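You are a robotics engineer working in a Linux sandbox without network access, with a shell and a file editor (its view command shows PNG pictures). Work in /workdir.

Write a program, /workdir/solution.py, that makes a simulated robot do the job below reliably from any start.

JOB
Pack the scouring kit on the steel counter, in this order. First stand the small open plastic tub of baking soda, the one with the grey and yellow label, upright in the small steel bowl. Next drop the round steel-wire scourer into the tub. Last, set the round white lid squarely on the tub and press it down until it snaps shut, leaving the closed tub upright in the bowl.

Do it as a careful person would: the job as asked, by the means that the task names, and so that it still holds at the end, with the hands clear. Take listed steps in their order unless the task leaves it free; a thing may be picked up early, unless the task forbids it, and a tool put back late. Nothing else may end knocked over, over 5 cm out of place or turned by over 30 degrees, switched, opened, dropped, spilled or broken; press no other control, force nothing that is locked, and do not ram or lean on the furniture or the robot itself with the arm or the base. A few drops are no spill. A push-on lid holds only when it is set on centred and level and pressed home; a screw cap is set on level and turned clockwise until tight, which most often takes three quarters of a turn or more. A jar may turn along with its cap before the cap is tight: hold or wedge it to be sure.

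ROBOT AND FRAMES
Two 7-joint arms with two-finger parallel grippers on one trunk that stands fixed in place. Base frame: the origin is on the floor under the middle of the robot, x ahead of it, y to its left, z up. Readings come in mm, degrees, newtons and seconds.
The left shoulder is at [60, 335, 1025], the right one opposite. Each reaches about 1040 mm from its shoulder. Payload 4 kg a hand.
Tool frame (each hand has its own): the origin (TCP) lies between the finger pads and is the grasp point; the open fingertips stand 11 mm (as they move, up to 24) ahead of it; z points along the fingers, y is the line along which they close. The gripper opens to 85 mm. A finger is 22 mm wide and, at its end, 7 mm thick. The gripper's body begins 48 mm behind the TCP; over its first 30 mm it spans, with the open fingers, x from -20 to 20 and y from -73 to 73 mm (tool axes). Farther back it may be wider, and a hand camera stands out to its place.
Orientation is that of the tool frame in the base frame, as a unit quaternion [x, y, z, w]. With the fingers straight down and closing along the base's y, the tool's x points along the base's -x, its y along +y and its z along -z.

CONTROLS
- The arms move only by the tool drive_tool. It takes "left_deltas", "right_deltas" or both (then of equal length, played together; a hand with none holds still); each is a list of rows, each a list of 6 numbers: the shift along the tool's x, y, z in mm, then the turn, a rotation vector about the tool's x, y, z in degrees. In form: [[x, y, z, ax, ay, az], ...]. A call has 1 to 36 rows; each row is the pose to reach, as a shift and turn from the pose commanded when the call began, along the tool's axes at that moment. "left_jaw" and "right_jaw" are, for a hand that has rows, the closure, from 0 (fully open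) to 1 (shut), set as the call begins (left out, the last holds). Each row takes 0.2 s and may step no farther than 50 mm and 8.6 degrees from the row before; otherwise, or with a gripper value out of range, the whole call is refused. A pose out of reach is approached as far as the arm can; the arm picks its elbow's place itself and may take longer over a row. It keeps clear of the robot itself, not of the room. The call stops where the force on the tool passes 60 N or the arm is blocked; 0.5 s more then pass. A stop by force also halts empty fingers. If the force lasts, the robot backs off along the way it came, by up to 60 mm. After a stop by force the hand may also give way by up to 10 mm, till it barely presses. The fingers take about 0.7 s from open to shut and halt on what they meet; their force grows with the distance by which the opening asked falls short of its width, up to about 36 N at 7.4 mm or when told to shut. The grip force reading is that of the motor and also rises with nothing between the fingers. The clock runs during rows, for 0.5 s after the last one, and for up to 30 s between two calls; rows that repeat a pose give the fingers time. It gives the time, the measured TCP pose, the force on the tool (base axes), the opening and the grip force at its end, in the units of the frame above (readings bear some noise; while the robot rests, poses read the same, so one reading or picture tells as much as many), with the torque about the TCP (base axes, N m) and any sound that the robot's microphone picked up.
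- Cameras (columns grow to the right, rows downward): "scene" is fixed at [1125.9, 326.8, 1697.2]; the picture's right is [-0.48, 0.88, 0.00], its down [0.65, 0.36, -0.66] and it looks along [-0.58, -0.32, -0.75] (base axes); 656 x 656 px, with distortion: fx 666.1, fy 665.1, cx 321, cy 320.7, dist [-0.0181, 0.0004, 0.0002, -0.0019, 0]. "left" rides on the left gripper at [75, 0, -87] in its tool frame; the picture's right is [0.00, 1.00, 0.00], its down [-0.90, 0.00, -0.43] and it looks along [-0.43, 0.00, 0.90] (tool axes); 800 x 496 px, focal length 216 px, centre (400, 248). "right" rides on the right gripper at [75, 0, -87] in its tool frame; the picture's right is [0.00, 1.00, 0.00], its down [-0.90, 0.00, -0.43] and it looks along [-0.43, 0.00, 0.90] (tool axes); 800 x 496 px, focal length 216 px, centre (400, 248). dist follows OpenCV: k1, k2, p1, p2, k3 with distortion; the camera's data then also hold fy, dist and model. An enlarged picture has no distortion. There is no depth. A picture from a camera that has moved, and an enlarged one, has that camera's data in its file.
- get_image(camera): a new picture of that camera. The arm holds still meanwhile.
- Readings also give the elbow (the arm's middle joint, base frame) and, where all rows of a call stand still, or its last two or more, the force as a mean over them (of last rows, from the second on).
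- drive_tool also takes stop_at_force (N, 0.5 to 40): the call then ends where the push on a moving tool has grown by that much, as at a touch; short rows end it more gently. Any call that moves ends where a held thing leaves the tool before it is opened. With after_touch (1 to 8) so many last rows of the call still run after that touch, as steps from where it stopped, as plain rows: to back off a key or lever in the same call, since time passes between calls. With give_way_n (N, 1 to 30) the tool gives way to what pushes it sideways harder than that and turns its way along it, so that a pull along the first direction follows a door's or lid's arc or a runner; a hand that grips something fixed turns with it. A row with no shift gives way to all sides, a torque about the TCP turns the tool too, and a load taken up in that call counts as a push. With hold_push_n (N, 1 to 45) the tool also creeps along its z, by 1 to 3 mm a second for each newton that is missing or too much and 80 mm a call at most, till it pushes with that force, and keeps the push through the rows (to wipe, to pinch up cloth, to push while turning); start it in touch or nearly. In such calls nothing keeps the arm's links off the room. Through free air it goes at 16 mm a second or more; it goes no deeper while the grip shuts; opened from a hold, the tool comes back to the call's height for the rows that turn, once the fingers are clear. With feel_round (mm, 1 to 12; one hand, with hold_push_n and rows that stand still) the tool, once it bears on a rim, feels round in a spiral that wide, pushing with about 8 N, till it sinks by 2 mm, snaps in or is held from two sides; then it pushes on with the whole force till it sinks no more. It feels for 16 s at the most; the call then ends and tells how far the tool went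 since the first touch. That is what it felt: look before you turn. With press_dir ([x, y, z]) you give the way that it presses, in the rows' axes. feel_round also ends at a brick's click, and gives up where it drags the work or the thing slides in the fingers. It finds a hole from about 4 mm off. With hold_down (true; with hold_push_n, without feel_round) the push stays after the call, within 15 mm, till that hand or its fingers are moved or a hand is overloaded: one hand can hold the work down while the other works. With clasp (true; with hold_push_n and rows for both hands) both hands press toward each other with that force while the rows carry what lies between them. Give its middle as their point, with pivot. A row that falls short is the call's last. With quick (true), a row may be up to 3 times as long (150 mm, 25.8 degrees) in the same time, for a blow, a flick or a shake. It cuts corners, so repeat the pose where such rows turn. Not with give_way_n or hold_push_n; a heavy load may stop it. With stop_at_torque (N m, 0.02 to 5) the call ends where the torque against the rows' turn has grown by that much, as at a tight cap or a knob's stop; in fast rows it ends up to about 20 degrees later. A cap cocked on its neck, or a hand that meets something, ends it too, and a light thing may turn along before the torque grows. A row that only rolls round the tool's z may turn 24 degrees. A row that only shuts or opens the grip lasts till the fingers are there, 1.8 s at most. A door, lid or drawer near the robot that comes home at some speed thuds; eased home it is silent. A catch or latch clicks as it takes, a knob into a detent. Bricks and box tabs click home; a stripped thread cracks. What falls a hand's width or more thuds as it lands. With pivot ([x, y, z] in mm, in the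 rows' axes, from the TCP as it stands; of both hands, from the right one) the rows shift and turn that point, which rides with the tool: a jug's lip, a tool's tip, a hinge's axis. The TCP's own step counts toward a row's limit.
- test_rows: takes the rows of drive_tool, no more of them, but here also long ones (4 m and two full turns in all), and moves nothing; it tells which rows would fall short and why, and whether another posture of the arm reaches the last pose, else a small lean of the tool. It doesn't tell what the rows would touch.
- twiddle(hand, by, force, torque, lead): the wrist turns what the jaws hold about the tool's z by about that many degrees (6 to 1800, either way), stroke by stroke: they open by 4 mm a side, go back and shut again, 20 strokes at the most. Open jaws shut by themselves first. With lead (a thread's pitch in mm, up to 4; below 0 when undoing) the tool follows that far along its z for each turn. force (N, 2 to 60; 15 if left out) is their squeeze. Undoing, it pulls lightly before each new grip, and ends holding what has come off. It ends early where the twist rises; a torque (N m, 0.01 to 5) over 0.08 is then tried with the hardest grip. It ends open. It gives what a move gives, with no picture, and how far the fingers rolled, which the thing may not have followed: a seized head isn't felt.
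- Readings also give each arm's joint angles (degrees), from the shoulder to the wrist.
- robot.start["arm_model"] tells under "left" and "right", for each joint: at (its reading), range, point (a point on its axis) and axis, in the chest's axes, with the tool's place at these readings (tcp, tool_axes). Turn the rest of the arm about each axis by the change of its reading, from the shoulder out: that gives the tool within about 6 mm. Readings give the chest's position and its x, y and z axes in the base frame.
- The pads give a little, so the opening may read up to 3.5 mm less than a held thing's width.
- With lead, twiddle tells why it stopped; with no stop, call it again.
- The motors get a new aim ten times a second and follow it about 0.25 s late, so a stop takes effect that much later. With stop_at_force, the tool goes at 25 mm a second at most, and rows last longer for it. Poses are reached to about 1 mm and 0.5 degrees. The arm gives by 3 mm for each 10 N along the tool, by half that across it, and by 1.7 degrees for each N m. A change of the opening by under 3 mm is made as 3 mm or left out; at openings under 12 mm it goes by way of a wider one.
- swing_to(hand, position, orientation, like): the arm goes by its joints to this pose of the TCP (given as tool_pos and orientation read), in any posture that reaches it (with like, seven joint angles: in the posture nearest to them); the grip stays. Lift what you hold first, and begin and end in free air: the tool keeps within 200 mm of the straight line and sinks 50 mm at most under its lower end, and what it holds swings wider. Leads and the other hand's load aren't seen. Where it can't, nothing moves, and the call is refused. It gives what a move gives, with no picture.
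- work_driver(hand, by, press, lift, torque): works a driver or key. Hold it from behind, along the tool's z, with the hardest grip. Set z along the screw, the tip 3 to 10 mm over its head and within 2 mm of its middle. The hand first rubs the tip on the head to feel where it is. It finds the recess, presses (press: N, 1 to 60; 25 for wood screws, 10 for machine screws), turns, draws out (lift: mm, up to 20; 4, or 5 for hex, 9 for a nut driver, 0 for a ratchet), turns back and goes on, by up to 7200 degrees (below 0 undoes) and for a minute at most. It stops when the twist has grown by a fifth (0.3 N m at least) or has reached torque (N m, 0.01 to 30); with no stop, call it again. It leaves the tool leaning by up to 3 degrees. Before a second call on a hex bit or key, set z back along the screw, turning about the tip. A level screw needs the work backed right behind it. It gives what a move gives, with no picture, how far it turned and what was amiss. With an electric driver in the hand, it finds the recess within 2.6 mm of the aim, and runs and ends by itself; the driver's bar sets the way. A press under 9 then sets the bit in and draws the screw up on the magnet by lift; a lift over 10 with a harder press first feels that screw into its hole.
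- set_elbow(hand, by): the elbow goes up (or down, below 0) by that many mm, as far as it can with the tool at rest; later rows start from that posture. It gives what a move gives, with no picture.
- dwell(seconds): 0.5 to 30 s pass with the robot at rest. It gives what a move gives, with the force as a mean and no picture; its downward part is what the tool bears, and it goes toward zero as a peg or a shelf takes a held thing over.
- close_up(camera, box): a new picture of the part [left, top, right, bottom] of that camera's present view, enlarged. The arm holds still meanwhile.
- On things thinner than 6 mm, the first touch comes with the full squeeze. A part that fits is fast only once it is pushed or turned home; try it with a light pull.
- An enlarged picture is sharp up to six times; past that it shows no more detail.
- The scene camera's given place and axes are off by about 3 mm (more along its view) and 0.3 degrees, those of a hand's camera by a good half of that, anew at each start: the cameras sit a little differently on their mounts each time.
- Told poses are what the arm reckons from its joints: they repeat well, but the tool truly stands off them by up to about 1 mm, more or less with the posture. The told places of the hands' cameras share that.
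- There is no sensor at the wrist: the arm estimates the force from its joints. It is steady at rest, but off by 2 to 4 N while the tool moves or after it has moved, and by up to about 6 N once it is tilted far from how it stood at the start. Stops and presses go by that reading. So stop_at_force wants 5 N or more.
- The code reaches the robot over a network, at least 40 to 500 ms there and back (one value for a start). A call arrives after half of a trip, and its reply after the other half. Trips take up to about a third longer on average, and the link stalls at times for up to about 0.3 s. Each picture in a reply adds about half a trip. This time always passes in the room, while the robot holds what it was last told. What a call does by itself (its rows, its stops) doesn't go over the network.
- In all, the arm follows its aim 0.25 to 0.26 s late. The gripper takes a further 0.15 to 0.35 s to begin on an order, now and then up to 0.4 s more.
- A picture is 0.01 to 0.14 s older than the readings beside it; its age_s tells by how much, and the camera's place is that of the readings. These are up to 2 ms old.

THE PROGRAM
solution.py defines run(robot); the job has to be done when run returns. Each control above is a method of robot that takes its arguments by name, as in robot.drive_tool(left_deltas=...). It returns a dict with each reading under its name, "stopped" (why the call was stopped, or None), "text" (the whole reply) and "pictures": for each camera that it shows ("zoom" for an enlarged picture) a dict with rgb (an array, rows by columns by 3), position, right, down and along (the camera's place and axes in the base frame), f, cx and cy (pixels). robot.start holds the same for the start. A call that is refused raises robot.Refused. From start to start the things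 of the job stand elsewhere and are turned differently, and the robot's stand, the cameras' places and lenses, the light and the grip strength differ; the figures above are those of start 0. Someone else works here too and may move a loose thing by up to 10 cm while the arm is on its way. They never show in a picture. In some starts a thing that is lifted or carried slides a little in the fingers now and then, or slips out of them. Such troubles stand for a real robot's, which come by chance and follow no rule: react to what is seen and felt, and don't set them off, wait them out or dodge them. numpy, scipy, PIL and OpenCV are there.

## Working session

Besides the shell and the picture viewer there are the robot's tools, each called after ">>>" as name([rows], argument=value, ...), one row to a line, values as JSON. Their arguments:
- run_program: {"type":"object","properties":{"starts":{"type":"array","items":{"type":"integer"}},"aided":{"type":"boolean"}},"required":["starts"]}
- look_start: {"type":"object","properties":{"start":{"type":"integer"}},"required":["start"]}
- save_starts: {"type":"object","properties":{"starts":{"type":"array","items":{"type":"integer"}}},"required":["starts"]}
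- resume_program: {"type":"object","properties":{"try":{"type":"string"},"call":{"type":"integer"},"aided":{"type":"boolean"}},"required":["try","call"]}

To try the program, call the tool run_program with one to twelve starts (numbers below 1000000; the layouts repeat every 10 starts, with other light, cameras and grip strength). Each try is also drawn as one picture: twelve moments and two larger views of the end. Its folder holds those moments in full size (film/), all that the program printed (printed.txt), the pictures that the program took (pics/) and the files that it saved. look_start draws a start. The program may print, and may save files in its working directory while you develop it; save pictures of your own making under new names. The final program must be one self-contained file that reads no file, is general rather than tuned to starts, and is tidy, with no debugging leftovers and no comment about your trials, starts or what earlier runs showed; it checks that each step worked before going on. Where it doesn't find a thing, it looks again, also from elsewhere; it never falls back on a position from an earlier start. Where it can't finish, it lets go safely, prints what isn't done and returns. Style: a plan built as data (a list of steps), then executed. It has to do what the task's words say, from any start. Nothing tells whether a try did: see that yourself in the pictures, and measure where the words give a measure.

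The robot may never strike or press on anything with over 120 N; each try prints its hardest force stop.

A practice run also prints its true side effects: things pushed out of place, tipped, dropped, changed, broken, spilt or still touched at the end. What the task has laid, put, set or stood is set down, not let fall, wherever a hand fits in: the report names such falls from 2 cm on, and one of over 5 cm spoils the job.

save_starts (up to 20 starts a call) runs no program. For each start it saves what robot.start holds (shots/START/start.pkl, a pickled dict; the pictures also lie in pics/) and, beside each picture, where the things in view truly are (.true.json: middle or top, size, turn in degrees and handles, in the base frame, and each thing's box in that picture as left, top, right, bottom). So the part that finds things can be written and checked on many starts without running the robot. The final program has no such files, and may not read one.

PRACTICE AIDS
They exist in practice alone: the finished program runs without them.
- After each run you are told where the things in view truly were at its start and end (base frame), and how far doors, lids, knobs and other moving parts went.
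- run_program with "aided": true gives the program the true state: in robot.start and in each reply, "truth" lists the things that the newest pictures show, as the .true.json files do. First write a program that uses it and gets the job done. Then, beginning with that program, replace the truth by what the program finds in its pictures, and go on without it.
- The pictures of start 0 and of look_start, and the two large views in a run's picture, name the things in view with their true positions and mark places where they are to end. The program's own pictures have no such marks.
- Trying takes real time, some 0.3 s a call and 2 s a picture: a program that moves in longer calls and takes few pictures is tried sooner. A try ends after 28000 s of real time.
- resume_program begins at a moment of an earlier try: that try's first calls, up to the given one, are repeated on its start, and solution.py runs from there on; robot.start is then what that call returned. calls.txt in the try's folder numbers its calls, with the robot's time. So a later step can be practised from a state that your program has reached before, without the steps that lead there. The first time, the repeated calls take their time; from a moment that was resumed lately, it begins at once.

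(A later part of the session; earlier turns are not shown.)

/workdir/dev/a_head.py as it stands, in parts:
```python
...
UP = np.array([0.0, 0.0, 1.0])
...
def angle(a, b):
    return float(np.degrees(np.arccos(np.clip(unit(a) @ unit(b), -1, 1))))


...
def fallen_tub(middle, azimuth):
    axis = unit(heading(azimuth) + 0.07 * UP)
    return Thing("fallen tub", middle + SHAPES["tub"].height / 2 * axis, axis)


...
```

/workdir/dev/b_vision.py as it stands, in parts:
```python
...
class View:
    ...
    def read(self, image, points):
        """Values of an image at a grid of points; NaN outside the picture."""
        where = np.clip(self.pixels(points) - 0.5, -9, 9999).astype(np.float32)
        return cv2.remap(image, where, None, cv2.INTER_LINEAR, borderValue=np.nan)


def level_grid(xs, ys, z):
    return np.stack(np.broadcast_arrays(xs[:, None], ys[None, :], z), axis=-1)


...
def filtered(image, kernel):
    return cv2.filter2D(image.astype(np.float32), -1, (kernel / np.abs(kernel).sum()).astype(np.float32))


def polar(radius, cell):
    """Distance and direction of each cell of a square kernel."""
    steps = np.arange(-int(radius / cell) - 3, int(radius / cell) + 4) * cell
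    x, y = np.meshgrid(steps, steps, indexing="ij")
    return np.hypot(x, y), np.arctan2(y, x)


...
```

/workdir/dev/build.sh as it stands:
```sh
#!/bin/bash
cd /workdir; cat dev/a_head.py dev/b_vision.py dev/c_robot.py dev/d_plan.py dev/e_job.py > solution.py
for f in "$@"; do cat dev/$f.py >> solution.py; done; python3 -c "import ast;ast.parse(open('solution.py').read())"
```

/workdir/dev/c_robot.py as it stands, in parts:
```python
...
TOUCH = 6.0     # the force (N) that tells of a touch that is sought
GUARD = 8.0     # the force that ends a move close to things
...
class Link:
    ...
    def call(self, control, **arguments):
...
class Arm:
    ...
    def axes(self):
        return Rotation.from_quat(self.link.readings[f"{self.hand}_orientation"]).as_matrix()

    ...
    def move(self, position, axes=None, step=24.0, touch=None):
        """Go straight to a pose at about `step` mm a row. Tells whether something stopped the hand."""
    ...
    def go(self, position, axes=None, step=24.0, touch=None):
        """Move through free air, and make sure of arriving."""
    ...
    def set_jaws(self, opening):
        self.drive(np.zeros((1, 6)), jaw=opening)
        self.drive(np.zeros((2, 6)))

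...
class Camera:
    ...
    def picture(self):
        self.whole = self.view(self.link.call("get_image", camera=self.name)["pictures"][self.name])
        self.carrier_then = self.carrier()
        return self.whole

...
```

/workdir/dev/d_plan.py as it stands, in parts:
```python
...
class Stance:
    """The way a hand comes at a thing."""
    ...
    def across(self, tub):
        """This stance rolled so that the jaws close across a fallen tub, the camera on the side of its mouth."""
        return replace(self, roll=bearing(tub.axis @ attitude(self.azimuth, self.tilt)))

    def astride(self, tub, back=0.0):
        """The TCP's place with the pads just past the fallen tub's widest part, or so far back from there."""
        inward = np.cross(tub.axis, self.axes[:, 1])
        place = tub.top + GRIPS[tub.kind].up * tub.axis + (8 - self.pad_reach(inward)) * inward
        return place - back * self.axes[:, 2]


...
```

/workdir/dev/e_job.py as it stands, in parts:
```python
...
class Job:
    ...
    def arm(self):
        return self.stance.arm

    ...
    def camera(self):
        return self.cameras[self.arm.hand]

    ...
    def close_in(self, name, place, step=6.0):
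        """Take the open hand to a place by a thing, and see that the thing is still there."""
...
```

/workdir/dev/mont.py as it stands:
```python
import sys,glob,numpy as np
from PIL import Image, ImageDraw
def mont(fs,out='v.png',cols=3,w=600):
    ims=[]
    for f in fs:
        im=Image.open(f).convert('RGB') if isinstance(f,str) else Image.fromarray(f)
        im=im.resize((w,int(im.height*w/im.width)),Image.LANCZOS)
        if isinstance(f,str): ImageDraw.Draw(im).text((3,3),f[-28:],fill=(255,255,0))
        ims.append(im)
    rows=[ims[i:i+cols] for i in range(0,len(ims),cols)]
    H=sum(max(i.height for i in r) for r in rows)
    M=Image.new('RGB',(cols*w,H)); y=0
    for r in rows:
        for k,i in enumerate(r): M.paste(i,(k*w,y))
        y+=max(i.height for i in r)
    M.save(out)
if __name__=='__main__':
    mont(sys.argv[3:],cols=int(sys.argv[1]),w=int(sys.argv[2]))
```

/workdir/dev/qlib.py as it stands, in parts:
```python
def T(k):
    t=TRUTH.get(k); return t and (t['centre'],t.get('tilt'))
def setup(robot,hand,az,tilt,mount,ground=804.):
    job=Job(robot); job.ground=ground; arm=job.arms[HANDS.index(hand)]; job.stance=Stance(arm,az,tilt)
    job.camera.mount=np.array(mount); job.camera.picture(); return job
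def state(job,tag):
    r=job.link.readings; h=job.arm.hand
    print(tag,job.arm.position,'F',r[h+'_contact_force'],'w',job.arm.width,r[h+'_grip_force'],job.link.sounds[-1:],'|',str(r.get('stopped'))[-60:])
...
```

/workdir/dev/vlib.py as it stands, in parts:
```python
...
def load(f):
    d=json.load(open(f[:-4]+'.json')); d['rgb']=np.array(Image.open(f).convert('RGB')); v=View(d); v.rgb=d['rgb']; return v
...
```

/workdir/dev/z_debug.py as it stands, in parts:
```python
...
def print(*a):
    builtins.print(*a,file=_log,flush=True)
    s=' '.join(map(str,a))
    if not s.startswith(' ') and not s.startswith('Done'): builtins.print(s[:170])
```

```bash
cd /workdir && sed -n 1,75p runs/035_start27/log.txt | cut -c1-170; ls runs/035_start27/pics | wc -l; sed -n 34,120p runs/035_start27/calls.txt | cut -c1-110 | head -70
```

```text
   mount left [ 75.3  -1.2 -87.7] 0.71
   mount right [ 76.4  -0.8 -89.7] 0.71
   [16] see tub 0.27 [634.9 -10.8 823.3] lean [-0.  0.] err [-36.1  20.2 -20.7] tilt 86 
   [17] see tub 0.14 [606.8  22.6 833.3] lean [-0.  0.] err [-64.2  53.6 -10.7] tilt 86 
   [18] see tub 0.10 [596.4   0.7 853.2] lean [-0.  0.] err [-74.6  31.7   9.2] tilt 86 
   [19] see tub 0.10 [601.  -14.3 849.9] lean [-0. -0.] err [-70.   16.7   5.9] tilt 86 
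   [20] see tub 0.11 [704.9 -16.9 864.5] lean [-0. -0.] err [33.9 14.1 20.5] tilt 86 
   [21] see tub 0.38 [637.1  -9.  827.9] lean [0. 0.] err [-33.9  22.  -16.1] tilt 86 
   [22] see tub 0.22 [628.7 -73.8 865. ] lean [-0. -0.] err [-42.3 -42.8  21. ] tilt 86 
   [23] see tub 0.08 [697.4 -78.3 846.6] lean [0. 0.] err [ 26.4 -47.3   2.6] tilt 86 
   [24] see tub 0.12 [633.6 -62.  855.6] lean [ 0. -0.] err [-37.4 -31.   11.6] tilt 86 
   [25] see tub 0.11 [667.2 188.7 854.3] lean [ 0. -0.] err [ -3.8 219.7  10.3] tilt 86 
   [26] see tub 0.81 [650.3 251.9 818.1] lean [0. 0.] err [-20.7 282.9 -25.9] tilt 86 
   [27] see tub 0.03 [665.3 207.4 854.8] lean [-0.  0.] err [ -5.7 238.4  10.8] tilt 86 
   [28] see fallen tub 0.23 [ 696.4 -334.   844.3] lean -148 err [  25.4 -303.     0.3] tilt 86 
   [29] see fallen tub 0.20 [ 757.6 -321.4  844.3] lean 74 err [  86.6 -290.4    0.3] tilt 86 
   [30] see fallen tub 0.20 [ 693.  -274.   844.3] lean 179 err [  22.  -243.     0.3] tilt 86 
   [31] see fallen tub 0.20 [ 715.5 -310.9  844.3] lean 83 err [  44.5 -279.9    0.3] tilt 86 
   [32] see fallen tub 0.21 [ 751.9 -344.3  844.3] lean -111 err [  80.9 -313.3    0.3] tilt 86 
   [33] see fallen tub 0.18 [ 713.3 -298.1  844.3] lean -144 err [  42.3 -267.1    0.3] tilt 86 
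   [34] see fallen tub 0.20 [ 731.9 -317.7  844.3] lean 76 err [  60.9 -286.7    0.3] tilt 86 
   [35] see fallen tub 0.22 [ 751.5 -344.3  844.3] lean -111 err [  80.5 -313.3    0.3] tilt 86 
   [36] see fallen tub 0.17 [ 742.3 -333.9  844.3] lean -64 err [  71.3 -302.9    0.3] tilt 86 
   [37] see fallen tub 0.19 [ 714.9 -312.2  844.3] lean 85 err [  43.9 -281.2    0.3] tilt 86 
   [38] see fallen tub 0.11 [ 744.9 -316.6  844.3] lean 56 err [  73.9 -285.6    0.3] tilt 86 
   [39] see fallen tub 0.20 [ 692.9 -278.   844.3] lean 162 err [  21.9 -247.     0.3] tilt 86 
   [45] see tub 0.26 [656.4 -69.6 812.5] lean [0. 0.] err [-14.6 -38.6 -31.5] tilt 86 
   [46] see tub 0.09 [ 661.2 -125.3  845.1] lean [-0. -0.] err [ -9.8 -94.3   1.1] tilt 86 
   [47] see tub 0.15 [ 608.5 -159.2  844.5] lean [0. 0.] err [ -62.5 -128.2    0.5] tilt 86 
   [48] see tub 0.11 [ 489.6 -199.3  846.7] lean [ 0. -0.] err [-181.4 -168.3    2.7] tilt 86 
   [49] see tub 0.53 [ 503.1 -209.2  876.1] lean [-0.  0.] err [-167.9 -178.2   32.1] tilt 86 
   [50] see tub 0.15 [ 487.4 -201.   847.7] lean [-0.  0.] err [-183.6 -170.     3.7] tilt 86 
   [51] see tub 0.11 [676.1 223.7 850.5] lean [-0.  0.] err [  5.1 254.7   6.5] tilt 86 
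   [52] see tub 0.82 [650.2 252.1 818. ] lean [0. 0.] err [-20.8 283.1 -26. ] tilt 86 
   [53] see tub 0.15 [646.9 240.6 854. ] lean [0. 0.] err [-24.1 271.6  10. ] tilt 86 
   [54] see tub 0.31 [664.9 -52.9 836.6] lean [0. 0.] err [ -6.1 -21.9  -7.4] tilt 86 
   [55] see tub 0.23 [676.  -54.2 850. ] lean [-0.  0.] err [  5.  -23.2   6. ] tilt 86 
   [56] see tub 0.17 [652.  -58.5 857.9] lean [-0. -0.] err [-19.  -27.5  13.9] tilt 86 
   [57] see fallen tub 0.18 [ 719.8 -355.1  844.3] lean -120 err [  48.8 -324.1    0.3] tilt 86 
   [58] see fallen tub 0.19 [ 771.4 -324.1  844.3] lean 4 err [ 100.4 -293.1    0.3] tilt 86 
   [59] see fallen tub 0.24 [ 750.  -324.5  844.3] lean -66 err [  79.  -293.5    0.3] tilt 86 
   [60] see fallen tub 0.19 [ 723.4 -317.5  844.3] lean 156 err [  52.4 -286.5    0.3] tilt 86 
   [61] see fallen tub 0.17 [ 765.4 -317.7  844.3] lean 26 err [  94.4 -286.7    0.3] tilt 86 
   [62] see fallen tub 0.17 [ 713.6 -292.9  844.3] lean 156 err [  42.6 -261.9    0.3] tilt 86 
   [63] see fallen tub 0.21 [ 706.6 -340.4  844.3] lean -168 err [  35.6 -309.4    0.3] tilt 86 
   [64] see fallen tub 0.22 [ 753.8 -349.6  844.3] lean -78 err [  82.8 -318.6    0.3] tilt 86 
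   [65] see fallen tub 0.21 [ 747.4 -322.8  844.3] lean -69 err [  76.4 -291.8    0.3] tilt 86 
   [66] see fallen tub 0.20 [ 707.7 -340.4  844.3] lean -163 err [  36.7 -309.4    0.3] tilt 86 
   [67] see fallen tub 0.22 [ 754.7 -319.4  844.3] lean 78 err [  83.7 -288.4    0.3] tilt 86 
   [68] see fallen tub 0.23 [ 749.9 -320.8  844.3] lean -67 err [  78.9 -289.8    0.3] tilt 86 
   [74] see tub 0.28 [656.4 -48.4 852.9] lean [-0.  0.] err [-14.6 -17.4   8.9] tilt 86 
   [75] see tub 0.12 [659.2 -46.1 840.8] lean [-0. -0.] err [-11.8 -15.1  -3.2] tilt 86 
   [76] see tub 0.16 [664.5 -50.9 845.5] lean [-0.  0.] err [ -6.5 -19.9   1.5] tilt 86 
   [77] see tub 0.38 [447.8 345.1 857.7] lean [ 0. -0.] err [-223.2  376.1   13.7] tilt 86 
   [78] see tub 0.10 [396.5 397.2 839.3] lean [-0.  0.] err [-274.5  428.2   -4.7] tilt 86 
   [79] see tub 0.24 [451.1 353.7 843.7] lean [-0.  0.] err [-219.9  384.7   -0.3] tilt 86 
   [80] see tub 0.26 [291.  177.7 856.7] lean [0. 0.] err [-380.   208.7   12.7] tilt 86 
   [81] see tub 0.20 [272.2 183.1 831.8] lean [-0.  0.] err [-398.8  214.1  -12.2] tilt 86 
   [82] see tub 0.17 [329.4 226.  849. ] lean [ 0. -0.] err [-341.6  257.     5. ] tilt 86 
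   [83] see tub 0.19 [458.8 264.2 843.1] lean [ 0. -0.] err [-212.2  295.2   -0.9] tilt 86 
   [84] see tub 0.16 [467.6 240.3 851.8] lean [-0.  0.] err [-203.4  271.3    7.8] tilt 86 
   [85] see tub 0.20 [450.5 266.  841.8] lean [0. 0.] err [-220.5  297.    -2.2] tilt 86 
   [86] see fallen tub 0.26 [ 706.8 -317.2  844.3] lean 168 err [  35.8 -286.2    0.3] tilt 86 
   [87] see fallen tub 0.21 [ 762.6 -347.2  844.3] lean -72 err [  91.6 -316.2    0.3] tilt 86 
   [88] see fallen tub 0.20 [ 704.8 -285.   844.3] lean 162 err [  33.8 -254.     0.3] tilt 86 
   [89] see fallen tub 0.20 [ 724.  -318.8  844.3] lean -113 err [  53.  -287.8    0.3] tilt 86 
   [90] see fallen tub 0.21 [ 749.6 -343.6  844.3] lean -110 err [  78.6 -312.6    0.3] tilt 86 
   [91] see fallen tub 0.22 [ 748.8 -329.6  844.3] lean -66 err [  77.8 -298.6    0.3] tilt 86 
   [92] see fallen tub 0.26 [ 707.8 -309.2  844.3] lean 154 err [  36.8 -278.2    0.3] tilt 86 
   [93] see fallen tub 0.19 [ 756.4 -329.8  844.3] lean 87 err [  85.4 -298.8    0.3] tilt 86 
   [94] see fallen tub 0.23 [ 702.  -284.6  844.3] lean 158 err [  31.  -253.6    0.3] tilt 86 
   [95] see fallen tub 0.87 [671.5 -31.  844.3] lean 156 err [0.5 0.  0.3] tilt 86 
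   [101] see bowl 0.88 [793.7 170.6 842.5] lean [-0. -0.] err [-4.3  0.6  3.5] tilt 0 
   [105] see lid 1.00 [625.2 299.6 806.9] lean [-0.  0.] err [ 1.2 -0.4 -2.1] tilt 0 
   [109] see scourer 0.90 [ 743.5 -328.   821.5] lean [0. 0.] err [ 2.5 -1.  -0.5] tilt 0 
1324
34 68.8 s close_up
35 70.5 s drive_tool
36 71.8 s drive_tool
37 72.8 s drive_tool
38 74.1 s drive_tool
39 75.3 s drive_tool
40 79.2 s swing_to
41 82.3 s swing_to
42 82.7 s get_image
43 83.3 s get_image
44 83.8 s get_image
45 84.3 s close_up
46 85.0 s close_up
47 85.6 s get_image
48 86.1 s get_image
49 86.6 s get_image
50 87.3 s close_up
51 88.1 s close_up
52 88.8 s close_up
53 89.4 s close_up
54 90.0 s close_up
55 90.7 s close_up
56 91.3 s close_up
57 92.0 s close_up
58 92.7 s close_up
59 93.3 s close_up
60 94.0 s close_up
61 94.7 s close_up
62 95.6 s close_up
63 97.2 s close_up
64 98.8 s close_up
65 100.4 s close_up
66 102.1 s close_up
67 103.8 s close_up
68 105.5 s close_up
69 107.3 s close_up
70 109.1 s close_up
71 110.9 s close_up
72 112.6 s close_up
73 114.5 s close_up
74 119.4 s swing_to
75 123.1 s swing_to
76 123.4 s get_image
77 124.0 s get_image
78 124.5 s get_image
79 125.2 s close_up
80 125.9 s close_up
81 126.6 s close_up
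82 127.3 s close_up
83 128.1 s close_up
84 128.8 s close_up
85 129.5 s close_up
86 130.2 s close_up
87 130.8 s close_up
88 131.5 s close_up
89 132.2 s close_up
90 132.9 s close_up
91 133.7 s close_up
92 135.4 s close_up
93 137.0 s close_up
94 138.7 s close_up
95 140.5 s close_up
96 142.2 s close_up
97 143.8 s close_up
98 145.5 s close_up
99 147.0 s close_up
100 148.6 s close_up
101 150.1 s close_up
102 151.7 s close_up
103 159.3 s swing_to
```

```bash
cd /workdir && sed -n '76,400p' runs/035_start27/log.txt | grep -vE "see tub 0\.[0-4]|see fallen tub 0\.[0-2]" | cut -c1-170 | head -50; ls runs/035_start27/pics | sed -n '120,150p' | grep png | tr '\n' ' '; ls runs/035_start27/film
```

```text
Setting the fallen tub right.
 [112] route right [ -20.   24. -175.] [33.8 62.1  0. ] cost 1.9 ground 804.0
   [116] see fallen tub 0.71 [672.9 -31.6 844.3] lean 156 err [ 1.9 -0.6  0.3] tilt 86 
   [118] see fallen tub 0.64 [672.5 -31.6 844.3] lean 156 err [ 1.5 -0.6  0.3] tilt 86 
   [120] see fallen tub 0.67 [671.9 -31.8 844.3] lean 155 err [ 0.9 -0.8  0.3] tilt 86 
  82.2 19.7 -90.0 -20
   [127] stop [662.4, -28.6, 969.3] F [-1.4, -0.6, -1.9] w 74.4 0.1 the held thing left the tool; the comman thud
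righted ([717.0, 64.0, 844.0], 86)
   [153] see fallen tub 0.88 [716.9  63.3 844.3] lean 124 err [-0.1 -0.7  0.3] tilt 86 
Setting the fallen tub right.
 [156] route right [   0.   36. -116.] [33.8 67.6  0. ] cost 6.0 ground 804.0
   [160] see fallen tub 0.89 [717.9  63.7 844.3] lean 124 err [ 0.9 -0.3  0.3] tilt 86 
   [162] see fallen tub 0.85 [717.9  63.1 844.3] lean 124 err [ 0.9 -0.9  0.3] tilt 86 
   [164] see fallen tub 0.74 [718.3  62.5 844.3] lean 124 err [ 1.3 -1.5  0.3] tilt 86 
  82.8 23.8 -90.0 0
   [170] stop [707.2, 72.4, 921.0] F [-0.8, 0.7, -1.1] w 73.2 0.0 the held thing left the tool; the comman 
righted ([750.0, 93.0, 843.0], 86)
   [189] see tub 0.82 [650.2 252.  818. ] lean [0. 0.] err [-99.8 159.  -25. ] tilt 86 
   [205] see fallen tub 0.32 [462.7 173.6 844.3] lean 179 err [-287.3   80.6    1.3] tilt 86 
   [218] see tub 0.50 [ 503.2 -209.5  876.4] lean [-0.  0.] err [-246.8 -302.5   33.4] tilt 86 
   [221] see tub 0.82 [650.4 251.8 818.3] lean [0. 0.] err [-99.6 158.8 -24.7] tilt 86 
   [232] see fallen tub 0.32 [ 690.1 -518.7  844.3] lean 89 err [ -59.9 -611.7    1.3] tilt 86 
   [233] see fallen tub 0.48 [ 720.1 -510.1  844.3] lean -94 err [ -29.9 -603.1    1.3] tilt 86 
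Setting the fallen tub right.
 [236] route right [ 60.   24.  150.6] [-33.8  64.7   0. ] cost 1.1 ground 804.0
Trying again to stand the tub in the bowl: the tub is not where it was.
   [258] see tub 0.83 [650.3 251.8 818.2] lean [0. 0.] err [-99.7 158.8 -24.8] tilt 86 
   [271] see fallen tub 0.33 [ 513.9 -248.9  844.3] lean -172 err [-236.1 -341.9    1.3] tilt 86 
   [272] see fallen tub 0.39 [438.  780.7 844.3] lean -177 err [-312.   687.7    1.3] tilt 86 
   [273] see fallen tub 0.31 [466.8 774.5 844.3] lean -154 err [-283.2  681.5    1.3] tilt 86 
   [287] see tub 0.83 [650.3 251.9 818.2] lean [0. 0.] err [-99.7 158.9 -24.8] tilt 86 
   [290] see tub 0.54 [ 506.6 -210.9  882.5] lean [-0.  0.] err [-243.4 -303.9   39.5] tilt 86 
   [298] see fallen tub 0.30 [ 665.9 -512.1  844.3] lean -8 err [ -84.1 -605.1    1.3] tilt 86 
   [299] see fallen tub 0.48 [ 718.5 -510.1  844.3] lean -94 err [ -31.5 -603.1    1.3] tilt 86 
Setting the fallen tub right.
 [302] route right [ 60.   24.  151.5] [-33.8  64.6   0. ] cost 1.1 ground 804.0
Trying again to stand the tub in the bowl: the tub is not where it was.
   [324] see tub 0.83 [650.4 251.8 818.3] lean [0. 0.] err [-99.6 158.8 -24.7] tilt 86 
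   [336] see fallen tub 0.35 [ 456.6 -189.3  844.3] lean -117 err [-293.4 -282.3    1.3] tilt 86 
   [340] see fallen tub 0.30 [ 513.9 -252.9  844.3] lean -173 err [-236.1 -345.9    1.3] tilt 86 
   [356] see tub 0.82 [650.3 252.  818.1] lean [0. 0.] err [-99.7 159.  -24.9] tilt 86 
   [367] see fallen tub 0.33 [ 691.9 -519.1  844.3] lean 86 err [ -58.1 -612.1    1.3] tilt 86 
   [368] see fallen tub 0.48 [ 718.5 -510.1  844.3] lean -94 err [ -31.5 -603.1    1.3] tilt 86 
Setting the fallen tub right.
 [371] route right [ 60.   24.  151.5] [-33.8  64.6   0. ] cost 1.1 ground 804.0
Trying again to stand the tub in the bowl: the tub is not where it was.
   [393] see tub 0.82 [650.3 251.8 818.2] lean [0. 0.] err [-99.7 158.8 -24.8] tilt 86 
   [404] see fallen tub 0.40 [438.  785.1 844.3] lean -177 err [-312.   692.1    1.3] tilt 86 
   [405] see fallen tub 0.30 [463.  775.9 844.3] lean -151 err [-287.   682.9    1.3] tilt 86 
   [409] see fallen tub 0.31 [ 513.5 -255.1  844.3] lean -172 err [-236.5 -348.1    1.3] tilt 86 
123_zoom.png 127_left.png 128_right.png 129_scene.png 130_zoom.png 131_zoom.png 132_zoom.png 133_zoom.png 134_zoom.png 135_zoom.png 136_zoom.png 137_zoom.png 138_zoom.png 139_zoom.png 140_zoom.png 141_zoom.png 00_0s.png
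01_79s.png
02_125s.png
03_224s.png
04_336s.png
05_541s.png
06_613s.png
07_777s.png
08_916s.png
09_1121s.png
10_1218s.png
11_1311s.png
```

```bash
cd /workdir && ls runs/035_start27/pics | grep png | sed -n '95,112p' | tr '\n' ' '; echo; sed -n '144,166p' runs/035_start27/calls.txt | tr '\n' ';'; python3 - <<'E'
import json,glob
fs=sorted(glob.glob('/workdir/runs/035_start27/pics/*.json'))
print(json.load(open(fs[100])).keys())
E
```

```text
166_right.png 167_scene.png 168_zoom.png 176_zoom.png 178_zoom.png 180_zoom.png 193_scene.png 197_left.png 198_right.png 199_scene.png 200_zoom.png 201_zoom.png 202_zoom.png 203_zoom.png 204_zoom.png 205_zoom.png 206_zoom.png 207_zoom.png 
144 209.8 s swing_to;145 213.0 s swing_to;146 213.4 s test_rows;147 214.5 s drive_tool;148 215.7 s drive_tool;149 223.8 s drive_tool;150 224.1 s close_up;151 229.8 s drive_tool;152 230.1 s close_up;153 233.3 s drive_tool;154 233.6 s close_up;155 239.9 s drive_tool;156 241.3 s drive_tool;157 242.6 s drive_tool;158 243.7 s drive_tool;159 244.9 s drive_tool;160 247.6 s drive_tool;161 250.8 s drive_tool;162 252.1 s drive_tool;163 253.4 s drive_tool;164 257.9 s drive_tool;165 258.2 s get_image;166 260.0 s drive_tool;dict_keys(['position', 'right', 'down', 'along', 'f', 'cx', 'cy', 'fy', 'dist', 'model', 'age_s'])
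```

```bash
cd /workdir && ls runs/035_start27/pics | grep png | sed -n '66,80p' | tr '\n' ' '; P=runs/035_start27/pics; python3 dev/mont.py 3 520 $(ls $P/1[2-9]*_zoom.png | awk -F/ '{n=substr($4,1,3)+0; if(n==176||n==178||n==180) print}') $P/168_zoom.png runs/035_start27/film/03_224s.png runs/035_start27/film/04_336s.png
```

```text
132_zoom.png 133_zoom.png 134_zoom.png 135_zoom.png 136_zoom.png 137_zoom.png 138_zoom.png 139_zoom.png 140_zoom.png 141_zoom.png 142_zoom.png 144_zoom.png 145_zoom.png 146_zoom.png 147_zoom.png 
```

View /workdir/v.png

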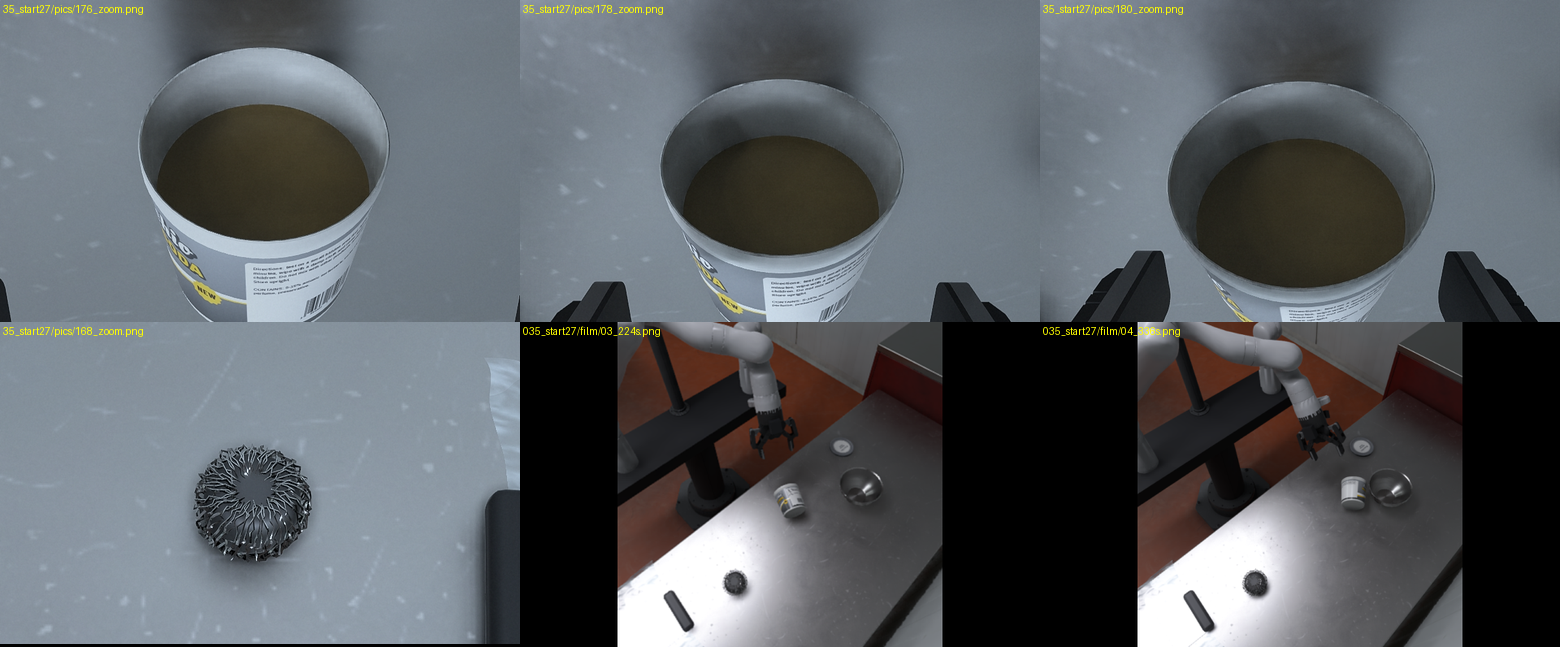

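```bash
cd /workdir && cat > dev/q9.py <<'E'
def run(robot):
    job=setup(robot,'right',0,24,[76.4,-0.8,-89.7])
    job.cameras['scene'].picture()
    state(job,'start'); print(T('tub'), job.arm.axes)
    for k in range(8):
        job.arm.move(job.arm.position+(6 if k<4 else 20)*UP,step=3.0)
        r=job.link.call('dwell',seconds=1); job.camera.picture()
        state(job,'up'); print('    ',T('tub'), r['right_wrist_torque']);print('tub',T('tub'))
E
dev/build.sh z_debug qlib q9
```

```text
(no output)
```

>>> resume_program(try="035_start27", call=159, aided=true)

```text
start 27: the program ran to its end; ended at 280 s after 26 calls; force stops 0; side effects: none; picture: runs/036_start27/film.png
truly, at the start (base frame, mm): baking soda tub middle [827.0, -165.0, 847.0], turned 49.0 degrees; small steel bowl middle [798.0, 170.0, 839.0], turned -80.0 degrees; steel scourer middle [741.0, -327.0, 822.0], turned -34.0 degrees; lid middle [624.0, 300.0, 809.0], turned -90.0 degrees
truly, at the end (base frame, mm): baking soda tub middle [723.0, -53.0, 847.0], turned -4.0 degrees; small steel bowl middle [798.0, 170.0, 839.0], turned -80.0 degrees; steel scourer middle [741.0, -327.0, 822.0], turned -34.0 degrees; lid middle [624.0, 300.0, 809.0], turned -90.0 degrees
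start [658.5 -25.9 852.6] F [-2.1, -2.0, -1.4] w 82.2 20.0 [] | None
([670.0, -31.0, 843.0], 86) [[-0.8  0.4  0.4]
 [ 0.4  0.9 -0.1]
 [-0.4  0.  -0.9]]
up [658.8 -25.5 857.9] F [-2.3, 0.3, -5.2] w 81.5 19.4 [] | None
tub ([670.0, -30.0, 847.0], 83)
up [658.4 -25.4 864.9] F [-2.6, 1.1, -5.4] w 81.5 19.0 [] | None
tub ([670.0, -30.0, 854.0], 83)
up [658.6 -25.7 870.6] F [0.2, 0.6, -6.0] w 81.5 18.8 [] | None
tub ([670.0, -31.0, 860.0], 83)
up [658.5 -25.8 876.9] F [-2.3, -0.7, -5.9] w 81.5 19.4 [] | None
tub ([670.0, -31.0, 866.0], 83)
up [658.2 -25.9 896.9] F [-0.7, -1.3, -6.8] w 81.5 19.2 [] | None
tub ([670.0, -31.0, 886.0], 82)
up [658.8 -25.8 916.3] F [0.1, 0.5, -5.4] w 81.5 19.1 [] | None
tub ([670.0, -31.0, 906.0], 82)
up [658.5 -25.6 936.6] F [0.0, 0.9, -6.7] w 81.5 19.1 [] | None
tub ([670.0, -30.0, 926.0], 82)
up [658.1 -25.9 957.1] F [-0.2, 0.1, 0.0] w 74.1 0.1 ['thud'] | None
tub ([723.0, -53.0, 847.0], 0)
```

```bash
cd /workdir; for f in runs/028_*/log.txt runs/030_*/log.txt runs/034_*/log.txt; do echo -n "${f:5:12} "; grep -E "^     load|slipped|left the tool" $f | sed -E 's/ +load //; s/ gf .*//; s/.*left the tool.*/LEFT/; s/Trying.*slipped.*/SLIP/; s/ +/ /g; s/\[ ?//; s/\] w /|/' | awk '{printf "%s; ", $0}' | cut -c1-330; echo; done
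```

```text
028_start21/ 7.8 -0.1 23.7|83.7; 7.5 0.2 23.8|83.7; 7.1 0. 24. |83.7; 5.4 -0.3 4. |52.5; 25.7 -0.1 -7.2|85.3; 25.6 -0.2 -6.8|85.3; 25.7 -0.1 -7. |85.3; 

028_start23/ 8.4 -0.5 24.2|83.2; 8. 0.4 24.5|83.2; 7.8 0.1 24.6|83.2; 4.7 3.5 4. |53.6; 25.3 -0.1 -7.2|85.2; 25.5 0. -7.3|85.2; 25.3 0. -7.5|85.2; 

028_start27/ 7.2 -0.4 24.2|82.8; LEFT; 

028_start28/ 8.1 -0. 23.9|82.9; 7.8 0.5 24.1|82.9; 7.4 0.4 24.2|82.9; 7.5 -0.7 4. |53.6; 25.5 0.1 -7.6|84.7; 25.4 0.2 -8. |84.7; 25.3 0.3 -8.1|84.7; 

028_start29/ 9.2 -0.6 23.1|83.0; 8.1 0.5 23.5|83.0; 8.3 0.3 23.6|83.0; 6.2 3.3 4. |53.0; LEFT; SLIP; 

028_start30/ 8.4 -0.1 23.8|83.1; 7.5 -0.2 24.1|83.1; 7.6 -0. 24.2|83.1; 6.6 3. 4. |53.0; 25.4 0. -7.4|84.6; 25.4 0.3 -7.8|84.6; 25.1 0.3 -8.1|84.6; 

030_start29/ 7.9 -0.5 23.9|83.3; 7. 0.3 24.1|83.3; 7.1 -0.2 24.2|83.3; 4.8 3. 4. |53.0; 25.1 0. -8. |85.3; 25.1 0.3 -7.9|85.3; 25.2 0.3 -7.9|85.3; 

030_start31/ 7.6 -0.1 23.6|83.6; 7.2 -0.1 23.7|83.6; 7.1 0. 23.8|83.6; 5.8 -1.8 4. |53.6; 25.7 0. -7.6|84.8; 25.7 0.1 -7.3|84.8; 25.8 -0.2 -7.3|84.8; 

030_start32/ 8.5 0.2 22.6|83.3; 8. 0.4 22.7|83.3; 8. -0. 22.8|83.3; 5. 3.1 4. |53.3; 25.3 -0.3 -7.8|85.2; 25.5 -0.2 -7.5|85.2; 25.3 -0.3 -7.7|85.2; 

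030_start33/ 8.2 -0.4 23.7|83.2; 7.4 0.2 24. |83.2; 7.6 -0.1 24.1|83.2; 5.9 -1.1 4. |51.6; LEFT; SLIP; 25.2 -0.3 -7.7|85.3; 28.1 0.2 -9.8|82.4; LEFT; 28.1 0.3 -9.8|78.3; 28. 0.2 -10. |78.3; 28.2 0.2 -9.7|78.3; 

030_start34/ 7.3 -0.6 23.7|83.2; 6.3 0.3 24. |83.2; 6.3 0.1 24. |83.2; 6.8 2.4 4. |53.6; 25.4 -0.1 -8. |85.3; 25.5 -0.2 -7.9|85.3; 25.5 -0.1 -7.9|85.3; 

030_start35/ 7.4 -0.1 23.5|83.5; 7.2 0.1 23.6|83.5; 7. 0.3 23.8|83.5; 6.7 3. 4. |53.3; 25.2 -0.2 -7.7|85.2; 25.3 -0.1 -7.3|85.2; 25.3 -0. -7.3|85.2; 

030_start36/ 9.7 -0.1 23. |82.5; 7.2 0.2 24. |82.5; 7. 0. 24.1|82.5; 7. 0.2 24. |82.5; 6.8 0.5 23.9|82.5; 9.6 -0.1 23. |82.5; 9.1 -0.3 23.2|82.5; 7.4 0.2 24.1|82.5; 9.8 -0.2 23.2|82.5; 9.5 -0.3 23.3|82.5; 7. 0.2 24.2|82.5; 9.6 -0.3 23.4|82.5; 9.3 -0.3 23.5|82.5; 7.2 0.1 24.5|82.5; 10. -0.4 23.6|82.5; 

030_start37/ 7.8 -0.4 23.3|82.8; 7.2 -0.2 23.4|82.8; 7.4 -0.2 23.6|82.8; 5.7 1.9 4. |53.2; 24.8 -0.3 -8.1|85.2; 24.9 -0.3 -8.4|85.2; 24.7 -0.4 -8.4|85.2; 24.8 -0.4 -8.5|85.5; 25.2 -0.5 -7.3|85.5; 25.3 -0.6 -7. |85.5; 26.1 -0.5 -8.5|85.5; 26.6 -0.6 -7.1|85.5; 26.5 -0.6 -7.1|85.5; 26.4 0.1 -7.9|85.5; 27.2 0.4 -4.7|85.5; 27.1 0.7 -4.7|85.5; 25.

030_start38/ 7.7 -0.1 23.8|82.8; 7.3 0.3 24. |82.8; 7.1 0. 24.1|82.8; 6.8 3.1 4. |53.2; 25.8 0.6 -7.3|85.2; 26.1 0.2 -7.3|84.8; 25.7 0.5 -7.6|84.8; 

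030_start39/ 7.5 -1. 23.9|83.2; 7. -0. 24.1|83.2; 7. -0.1 24.3|83.2; 6.9 3.5 4. |52.4; 25.3 0.1 -7.5|85.3; 25.1 -0. -7.8|85.3; 25.2 0.3 -7.7|85.3; 25.2 -0.4 -8. |85.6; 25.5 -0.4 -7.2|85.6; 25.5 -0.5 -7.2|85.6; 26.8 -0.4 -8.9|85.6; 27.6 -0.5 -5.4|85.6; 27.9 -0.5 -5.3|85.6; 26.4 0. -7.9|85.6; 26.5 -0.2 -6.8|85.6; 26.7 -0.3 -6.7|85.6; 

030_start40/ 7.4 -0.4 23.6|83.2; 6.8 -0.4 23.9|83.2; 6.7 -0.2 24. |83.2; 5. 2.4 4. |54.0; 25.7 -0.4 -7.5|84.8; 25.7 -0.3 -7.4|84.8; 25.9 -0.3 -7.1|84.8; 

030_start41/ 7.8 -0.5 23.1|83.7; 7.3 -0.6 23.1|83.7; 7.2 -0.4 23.2|83.7; 7.6 0. 4. |51.2; 26. -0.7 -8.5|84.5; 26. -0.8 -8.2|84.5; 26.3 -0.7 -7.9|84.5; 

034_start33/ 7.4 -0.4 23.3|83.7; 6.8 0.3 23.5|83.7; 6.7 0.2 23.6|83.7; 5.4 -0.3 4. |51.6; 26.2 -0.2 -7.3|84.8; 26.2 -0.3 -7.5|84.8; 31.7 -0.3 -10.7|79.9; 

034_start36/ 7.9 0.2 24.1|82.5; 7.5 0.1 24.4|82.5; 7.4 0.1 24.4|82.5; 4.9 4.4 4. |53.5; 25.4 0.2 -7.6|85.2; 25.7 -0.1 -7.4|85.2; 25.7 -0.1 -7.4|85.2; 

034_start37/ 8.1 -0.2 22.8|82.8; 7.6 0.1 22.9|82.8; 7.7 0. 23.1|82.8; 6.3 1.5 4. |53.6; 25.9 -0.4 -7.3|85.2; 25.9 -0.3 -7.6|85.2; 25.9 -0.4 -7.6|85.2; 

034_start39/ 7.4 -0.6 22.9|83.2; 7.1 0.1 23.2|83.2; 7. 0.1 23.4|83.2; 6.1 4. 4. |53.7; 24.9 -0. -8.1|85.3; 24.9 0.2 -8.1|85.3; 24.9 0.1 -8.2|85.3; 
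```

```bash
cd /workdir && cat > dev/q9.py <<'E'
def run(robot):
    job=setup(robot,'right',-20,24,[76.4,-0.8,-89.7])
    job.cameras['scene'].picture()
    tub=fallen_tub(np.array([671.5,-31.,844.3]),155.5)
    job.things={'tub':tub}
    for slant_tilt in (0,):
        job.stance=Stance(job.arm,-24.5,slant_tilt).across(tub)
        job.arm.go(job.stance.astride(tub,60),job.stance.axes)
        print('slant',angle(-job.stance.axes[:,2],tub.axis))
        job.close_in('tub',job.stance.astride(tub,40))
        tub=job.things['tub']
        job.arm.move(job.stance.astride(tub,0),step=2.0,touch=GUARD)
        state(job,'astride')
        job.arm.move(job.stance.astride(tub,-28),step=1.2,touch=TOUCH)
        state(job,'deep'); print('past axis',(job.arm.position-(tub.top-28*tub.axis))@job.stance.axes[:,2])
        job.arm.move(job.arm.position+3*UP)
        job.arm.set_jaws(0); state(job,'shut')
        job.camera.picture()
    for k in range(8):
        job.arm.move(job.arm.position+20*UP,step=6.0)
        r=job.link.call('dwell',seconds=1); job.camera.picture()
        state(job,'up'); print('tub',T('tub'))
E
dev/build.sh z_debug qlib q9
```

```text
(no output)
```

>>> resume_program(try="035_start27", call=152, aided=true)

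```text
start 27: the program ran to its end; ended at 283 s after 35 calls; force stops 0; side effects: tub tipped; picture: runs/037_start27/film.png
truly, at the start (base frame, mm): baking soda tub middle [827.0, -165.0, 847.0], turned 49.0 degrees; small steel bowl middle [798.0, 170.0, 839.0], turned -80.0 degrees; steel scourer middle [741.0, -327.0, 822.0], turned -34.0 degrees; lid middle [624.0, 300.0, 809.0], turned -90.0 degrees
truly, at the end (base frame, mm): baking soda tub middle [609.0, -23.0, 844.0], turned -105.0 degrees; small steel bowl middle [798.0, 170.0, 839.0], turned -80.0 degrees; steel scourer middle [741.0, -327.0, 822.0], turned -34.0 degrees; lid middle [624.0, 300.0, 809.0], turned -90.0 degrees
slant 85.9958270592906
astride [658.2 -25.6 849.5] F [-1.7, -1.3, -2.6] w 85.2 0.0 [] | None
deep [658.3 -25.1 838.5] F [-0.2, 0.8, -1.8] w 85.2 0.0 [] | ose now lies on the row's line, as far along as the tool got
past axis 6.829979633573771
shut [657.8 -25.2 841.5] F [0.0, 1.1, -4.1] w 81.5 26.9 [] | None
up [657.9 -25.2 861. ] F [0.5, 0.4, -6.6] w 81.5 26.7 [] | None
tub ([670.0, -31.0, 863.0], 86)
up [658.2 -24.7 882.8] F [2.6, -1.1, -1.7] w 82.2 27.0 [] | None
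tub ([662.0, -28.0, 856.0], 55)
up [658.2 -24.7 903.4] F [0.8, -0.3, 2.0] w 0.0 21.5 [] | None
tub ([621.0, -1.0, 844.0], 86)
up [658.2 -24.9 921.9] F [-0.2, -0.1, -2.3] w 0.0 22.3 [] | None
tub ([609.0, -23.0, 844.0], 86)
up [658.2 -25.1 942.1] F [1.1, 1.2, -2.0] w 0.0 21.8 [] | None
tub ([609.0, -23.0, 844.0], 86)
up [658.1 -25.  961.9] F [0.2, 0.4, -1.9] w 0.0 22.1 [] | None
tub ([609.0, -23.0, 844.0], 86)
up [658.4 -24.8 981.6] F [-2.0, 1.0, -0.7] w 0.0 22.5 [] | None
tub ([609.0, -23.0, 844.0], 86)
up [ 658.   -25.  1001.5] F [0.6, 0.8, -0.8] w 0.0 22.0 [] | None
tub ([609.0, -23.0, 844.0], 86)
```

```bash
cd /workdir; sed -n 14,40p runs/034_start37/calls.txt | tr '\n' ';'; grep -nE "load|mount" runs/034_start37/log.txt | head -4; grep -E "^   \[(2[0-9]|3[0-9])\]" runs/034_start37/log.txt | cut -c1-90
```

```text
14 29.5 s test_rows;15 30.3 s drive_tool;16 31.2 s drive_tool;17 36.1 s drive_tool;18 36.2 s close_up;19 39.4 s drive_tool;20 39.5 s close_up;21 40.7 s drive_tool;22 43.7 s drive_tool;23 43.7 s close_up;24 46.4 s drive_tool;25 46.5 s close_up;26 49.7 s drive_tool;27 49.8 s close_up;28 50.8 s drive_tool;29 51.9 s drive_tool;30 52.9 s drive_tool;31 53.6 s drive_tool;32 54.6 s drive_tool;33 55.9 s drive_tool;34 58.1 s drive_tool;35 58.1 s close_up;36 61.7 s drive_tool;37 61.7 s close_up;38 65.8 s drive_tool;39 65.8 s close_up;40 65.9 s close_up;1:   mount left [ 74.5  -0.9 -87.4] 0.7
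2:   mount right [ 74.8   2.4 -89.7] 0.73
15:     load [ 8.1 -0.2 22.8] w 82.8 gf 27.6
17:     load [ 7.6  0.1 22.9] w 82.8 gf 28.0
   [20] see tub 1.00 [ 826.5 -165.8  847.2] lean [ 0.2 -0. ] err [-0.5 -0.8  0.2] tilt 0 
   [23] see tub 0.80 [ 826.1 -165.4  846.8] lean [ 0.3 -0.1] err [-0.9 -0.4 -0.2] tilt 0 
   [25] see tub 0.98 [ 826.6 -165.5  846.6] lean [ 0.3 -0.4] err [-0.4 -0.5 -0.4] tilt 0 
   [27] see tub 0.82 [ 826.5 -165.4  846.7] lean [ 0.6 -0.2] err [-0.5 -0.4 -0.3] tilt 0 
   [35] see tub 0.93 [ 818.5 -159.   949.6] lean [0.9 0.2] err [-0.5 -1.  -0.4] tilt 0 
   [37] see tub 0.90 [797.3 169.  948. ] lean [-0.2 -0.2] err [-0.7 -1.   0. ] tilt 1 
   [39] see tub 0.91 [797.9 170.2 867.1] lean [-0.1 -0.2] err [-0.1 -0.8 -0.9] tilt 1 
```

```bash
cd /workdir && cat dev/vlib.py dev/t15.py; ls runs/035_start27/pics | grep -E "scene.png" | tr '\n' ' '; ls runs/028_start27/pics | grep -E "scene.png" | tr '\n' ' '
```

```text
import json,glob,sys,numpy as np
from PIL import Image, ImageDraw
sys.path.insert(0,'/workdir/dev'); from mont import mont
exec(open('/workdir/dev/a_head.py').read()+open('/workdir/dev/b_vision.py').read())
np.set_printoptions(precision=1,suppress=True,linewidth=170)
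def load(f):
    d=json.load(open(f[:-4]+'.json')); d['rgb']=np.array(Image.open(f).convert('RGB')); v=View(d); v.rgb=d['rgb']; return v
def draw(v,pts,col=(255,0,0),im=None):
    im=im or Image.fromarray(v.rgb); d=ImageDraw.Draw(im)
    for x,y in v.pixels(pts.reshape(-1,3)): d.ellipse([x-1.2,y-1.2,x+1.2,y+1.2],fill=col)
    return im
exec(open('/workdir/dev/vlib.py').read())
import time
ims=[]; c=np.array([671,-31,844.3])
for f in sorted(glob.glob('runs/028_start27/pics/*_zoom.png'))[14:60]:
    v=load(f); px=v.pixels(c+60*spokes(UP,8))
    if (px<-30).any() or (px>v.size+30).any(): continue
    t0=time.time(); t=fit_fallen(v,fallen_tub(c+[12,-15,0],0),reach=30,turn=180)
    print(f[-12:],t.middle,round(np.degrees(np.arctan2(t.axis[1],t.axis[0])),1),round(t.support,2),round(time.time()-t0,1))
    p,w,s=fallen_edges(v,t); ims.append(np.array(draw(v,p)))
mont(ims[:6],cols=3,w=530)
057_scene.png 062_scene.png 096_scene.png 129_scene.png 159_scene.png 163_scene.png 167_scene.png 193_scene.png 199_scene.png 240_scene.png 246_scene.png 276_scene.png 318_scene.png 348_scene.png 387_scene.png 417_scene.png 458_scene.png 488_scene.png 526_scene.png 555_scene.png 590_scene.png 619_scene.png 657_scene.png 686_scene.png 727_scene.png 756_scene.png 797_scene.png 826_scene.png 861_scene.png 890_scene.png 924_scene.png 000_scene.png 007_scene.png 047_scene.png 064_scene.png 080_scene.png 097_scene.png 110_scene.png 125_scene.png 140_scene.png 155_scene.png 167_scene.png 182_scene.png 197_scene.png 212_scene.png 224_scene.png 239_scene.png 254_scene.png 278_scene.png 294_scene.png 308_scene.png 323_scene.png 335_scene.png 349_scene.png 363_scene.png 377_scene.png 389_scene.png 403_scene.png 417_scene.png 431_scene.png 443_scene.png 
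```

```bash
cd /workdir && cat > dev/t18.py <<'E'
exec(open('/workdir/dev/vlib.py').read())
ref=load('runs/028_start27/pics/007_scene.png')
xs, ys = np.arange(250, 1150, 2.5), np.arange(-750, 750, 2.5)
ims=[]
for f in ['035_start27/pics/062','035_start27/pics/096','035_start27/pics/199','035_start27/pics/246','035_start27/pics/276','035_start27/pics/318']:
    v=load(f'runs/{f}_scene.png'); grid=level_grid(xs,ys,844.)
    d=np.nan_to_num(v.read(v.bright,grid)-ref.read(ref.bright,grid))
    s=filtered(abs(d)>0.12,polar(40,2.5)[0]<40)
    out=[]
    t=s.copy()
    for _ in range(4):
        i,j=np.unravel_index(t.argmax(),t.shape); out.append((xs[i],ys[j],round(float(t[i,j]),2))); t[np.hypot(xs[:,None]-xs[i],ys[None]-ys[j])<60]=0
    print(f[-3:],[tuple(map(float,o)) for o in out])
    ims.append(np.dstack([np.clip(128+d*200,0,255)]*2+[s*255]).astype(np.uint8)[::-1,::-1])
mont(ims,cols=3,w=500)
E
python3 dev/t18.py
```

```text
062 [(880.0, -182.5, 0.98), (722.5, -50.0, 0.96), (817.5, -162.5, 0.94), (652.5, -25.0, 0.86)]
096 [(880.0, -182.5, 0.98), (692.5, 590.0, 0.97), (722.5, -50.0, 0.96), (817.5, -162.5, 0.94)]
199 [(880.0, -182.5, 0.98), (817.5, -162.5, 0.93), (702.5, 85.0, 0.82), (765.0, 45.0, 0.79)]
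246 [(880.0, -182.5, 0.98), (732.5, 110.0, 0.96), (817.5, -162.5, 0.94), (850.0, 207.5, 0.84)]
276 [(880.0, -182.5, 0.98), (690.0, 587.5, 0.97), (732.5, 110.0, 0.97), (817.5, -162.5, 0.94)]
318 [(880.0, -182.5, 0.98), (732.5, 110.0, 0.97), (817.5, -162.5, 0.93), (850.0, 205.0, 0.84)]
```

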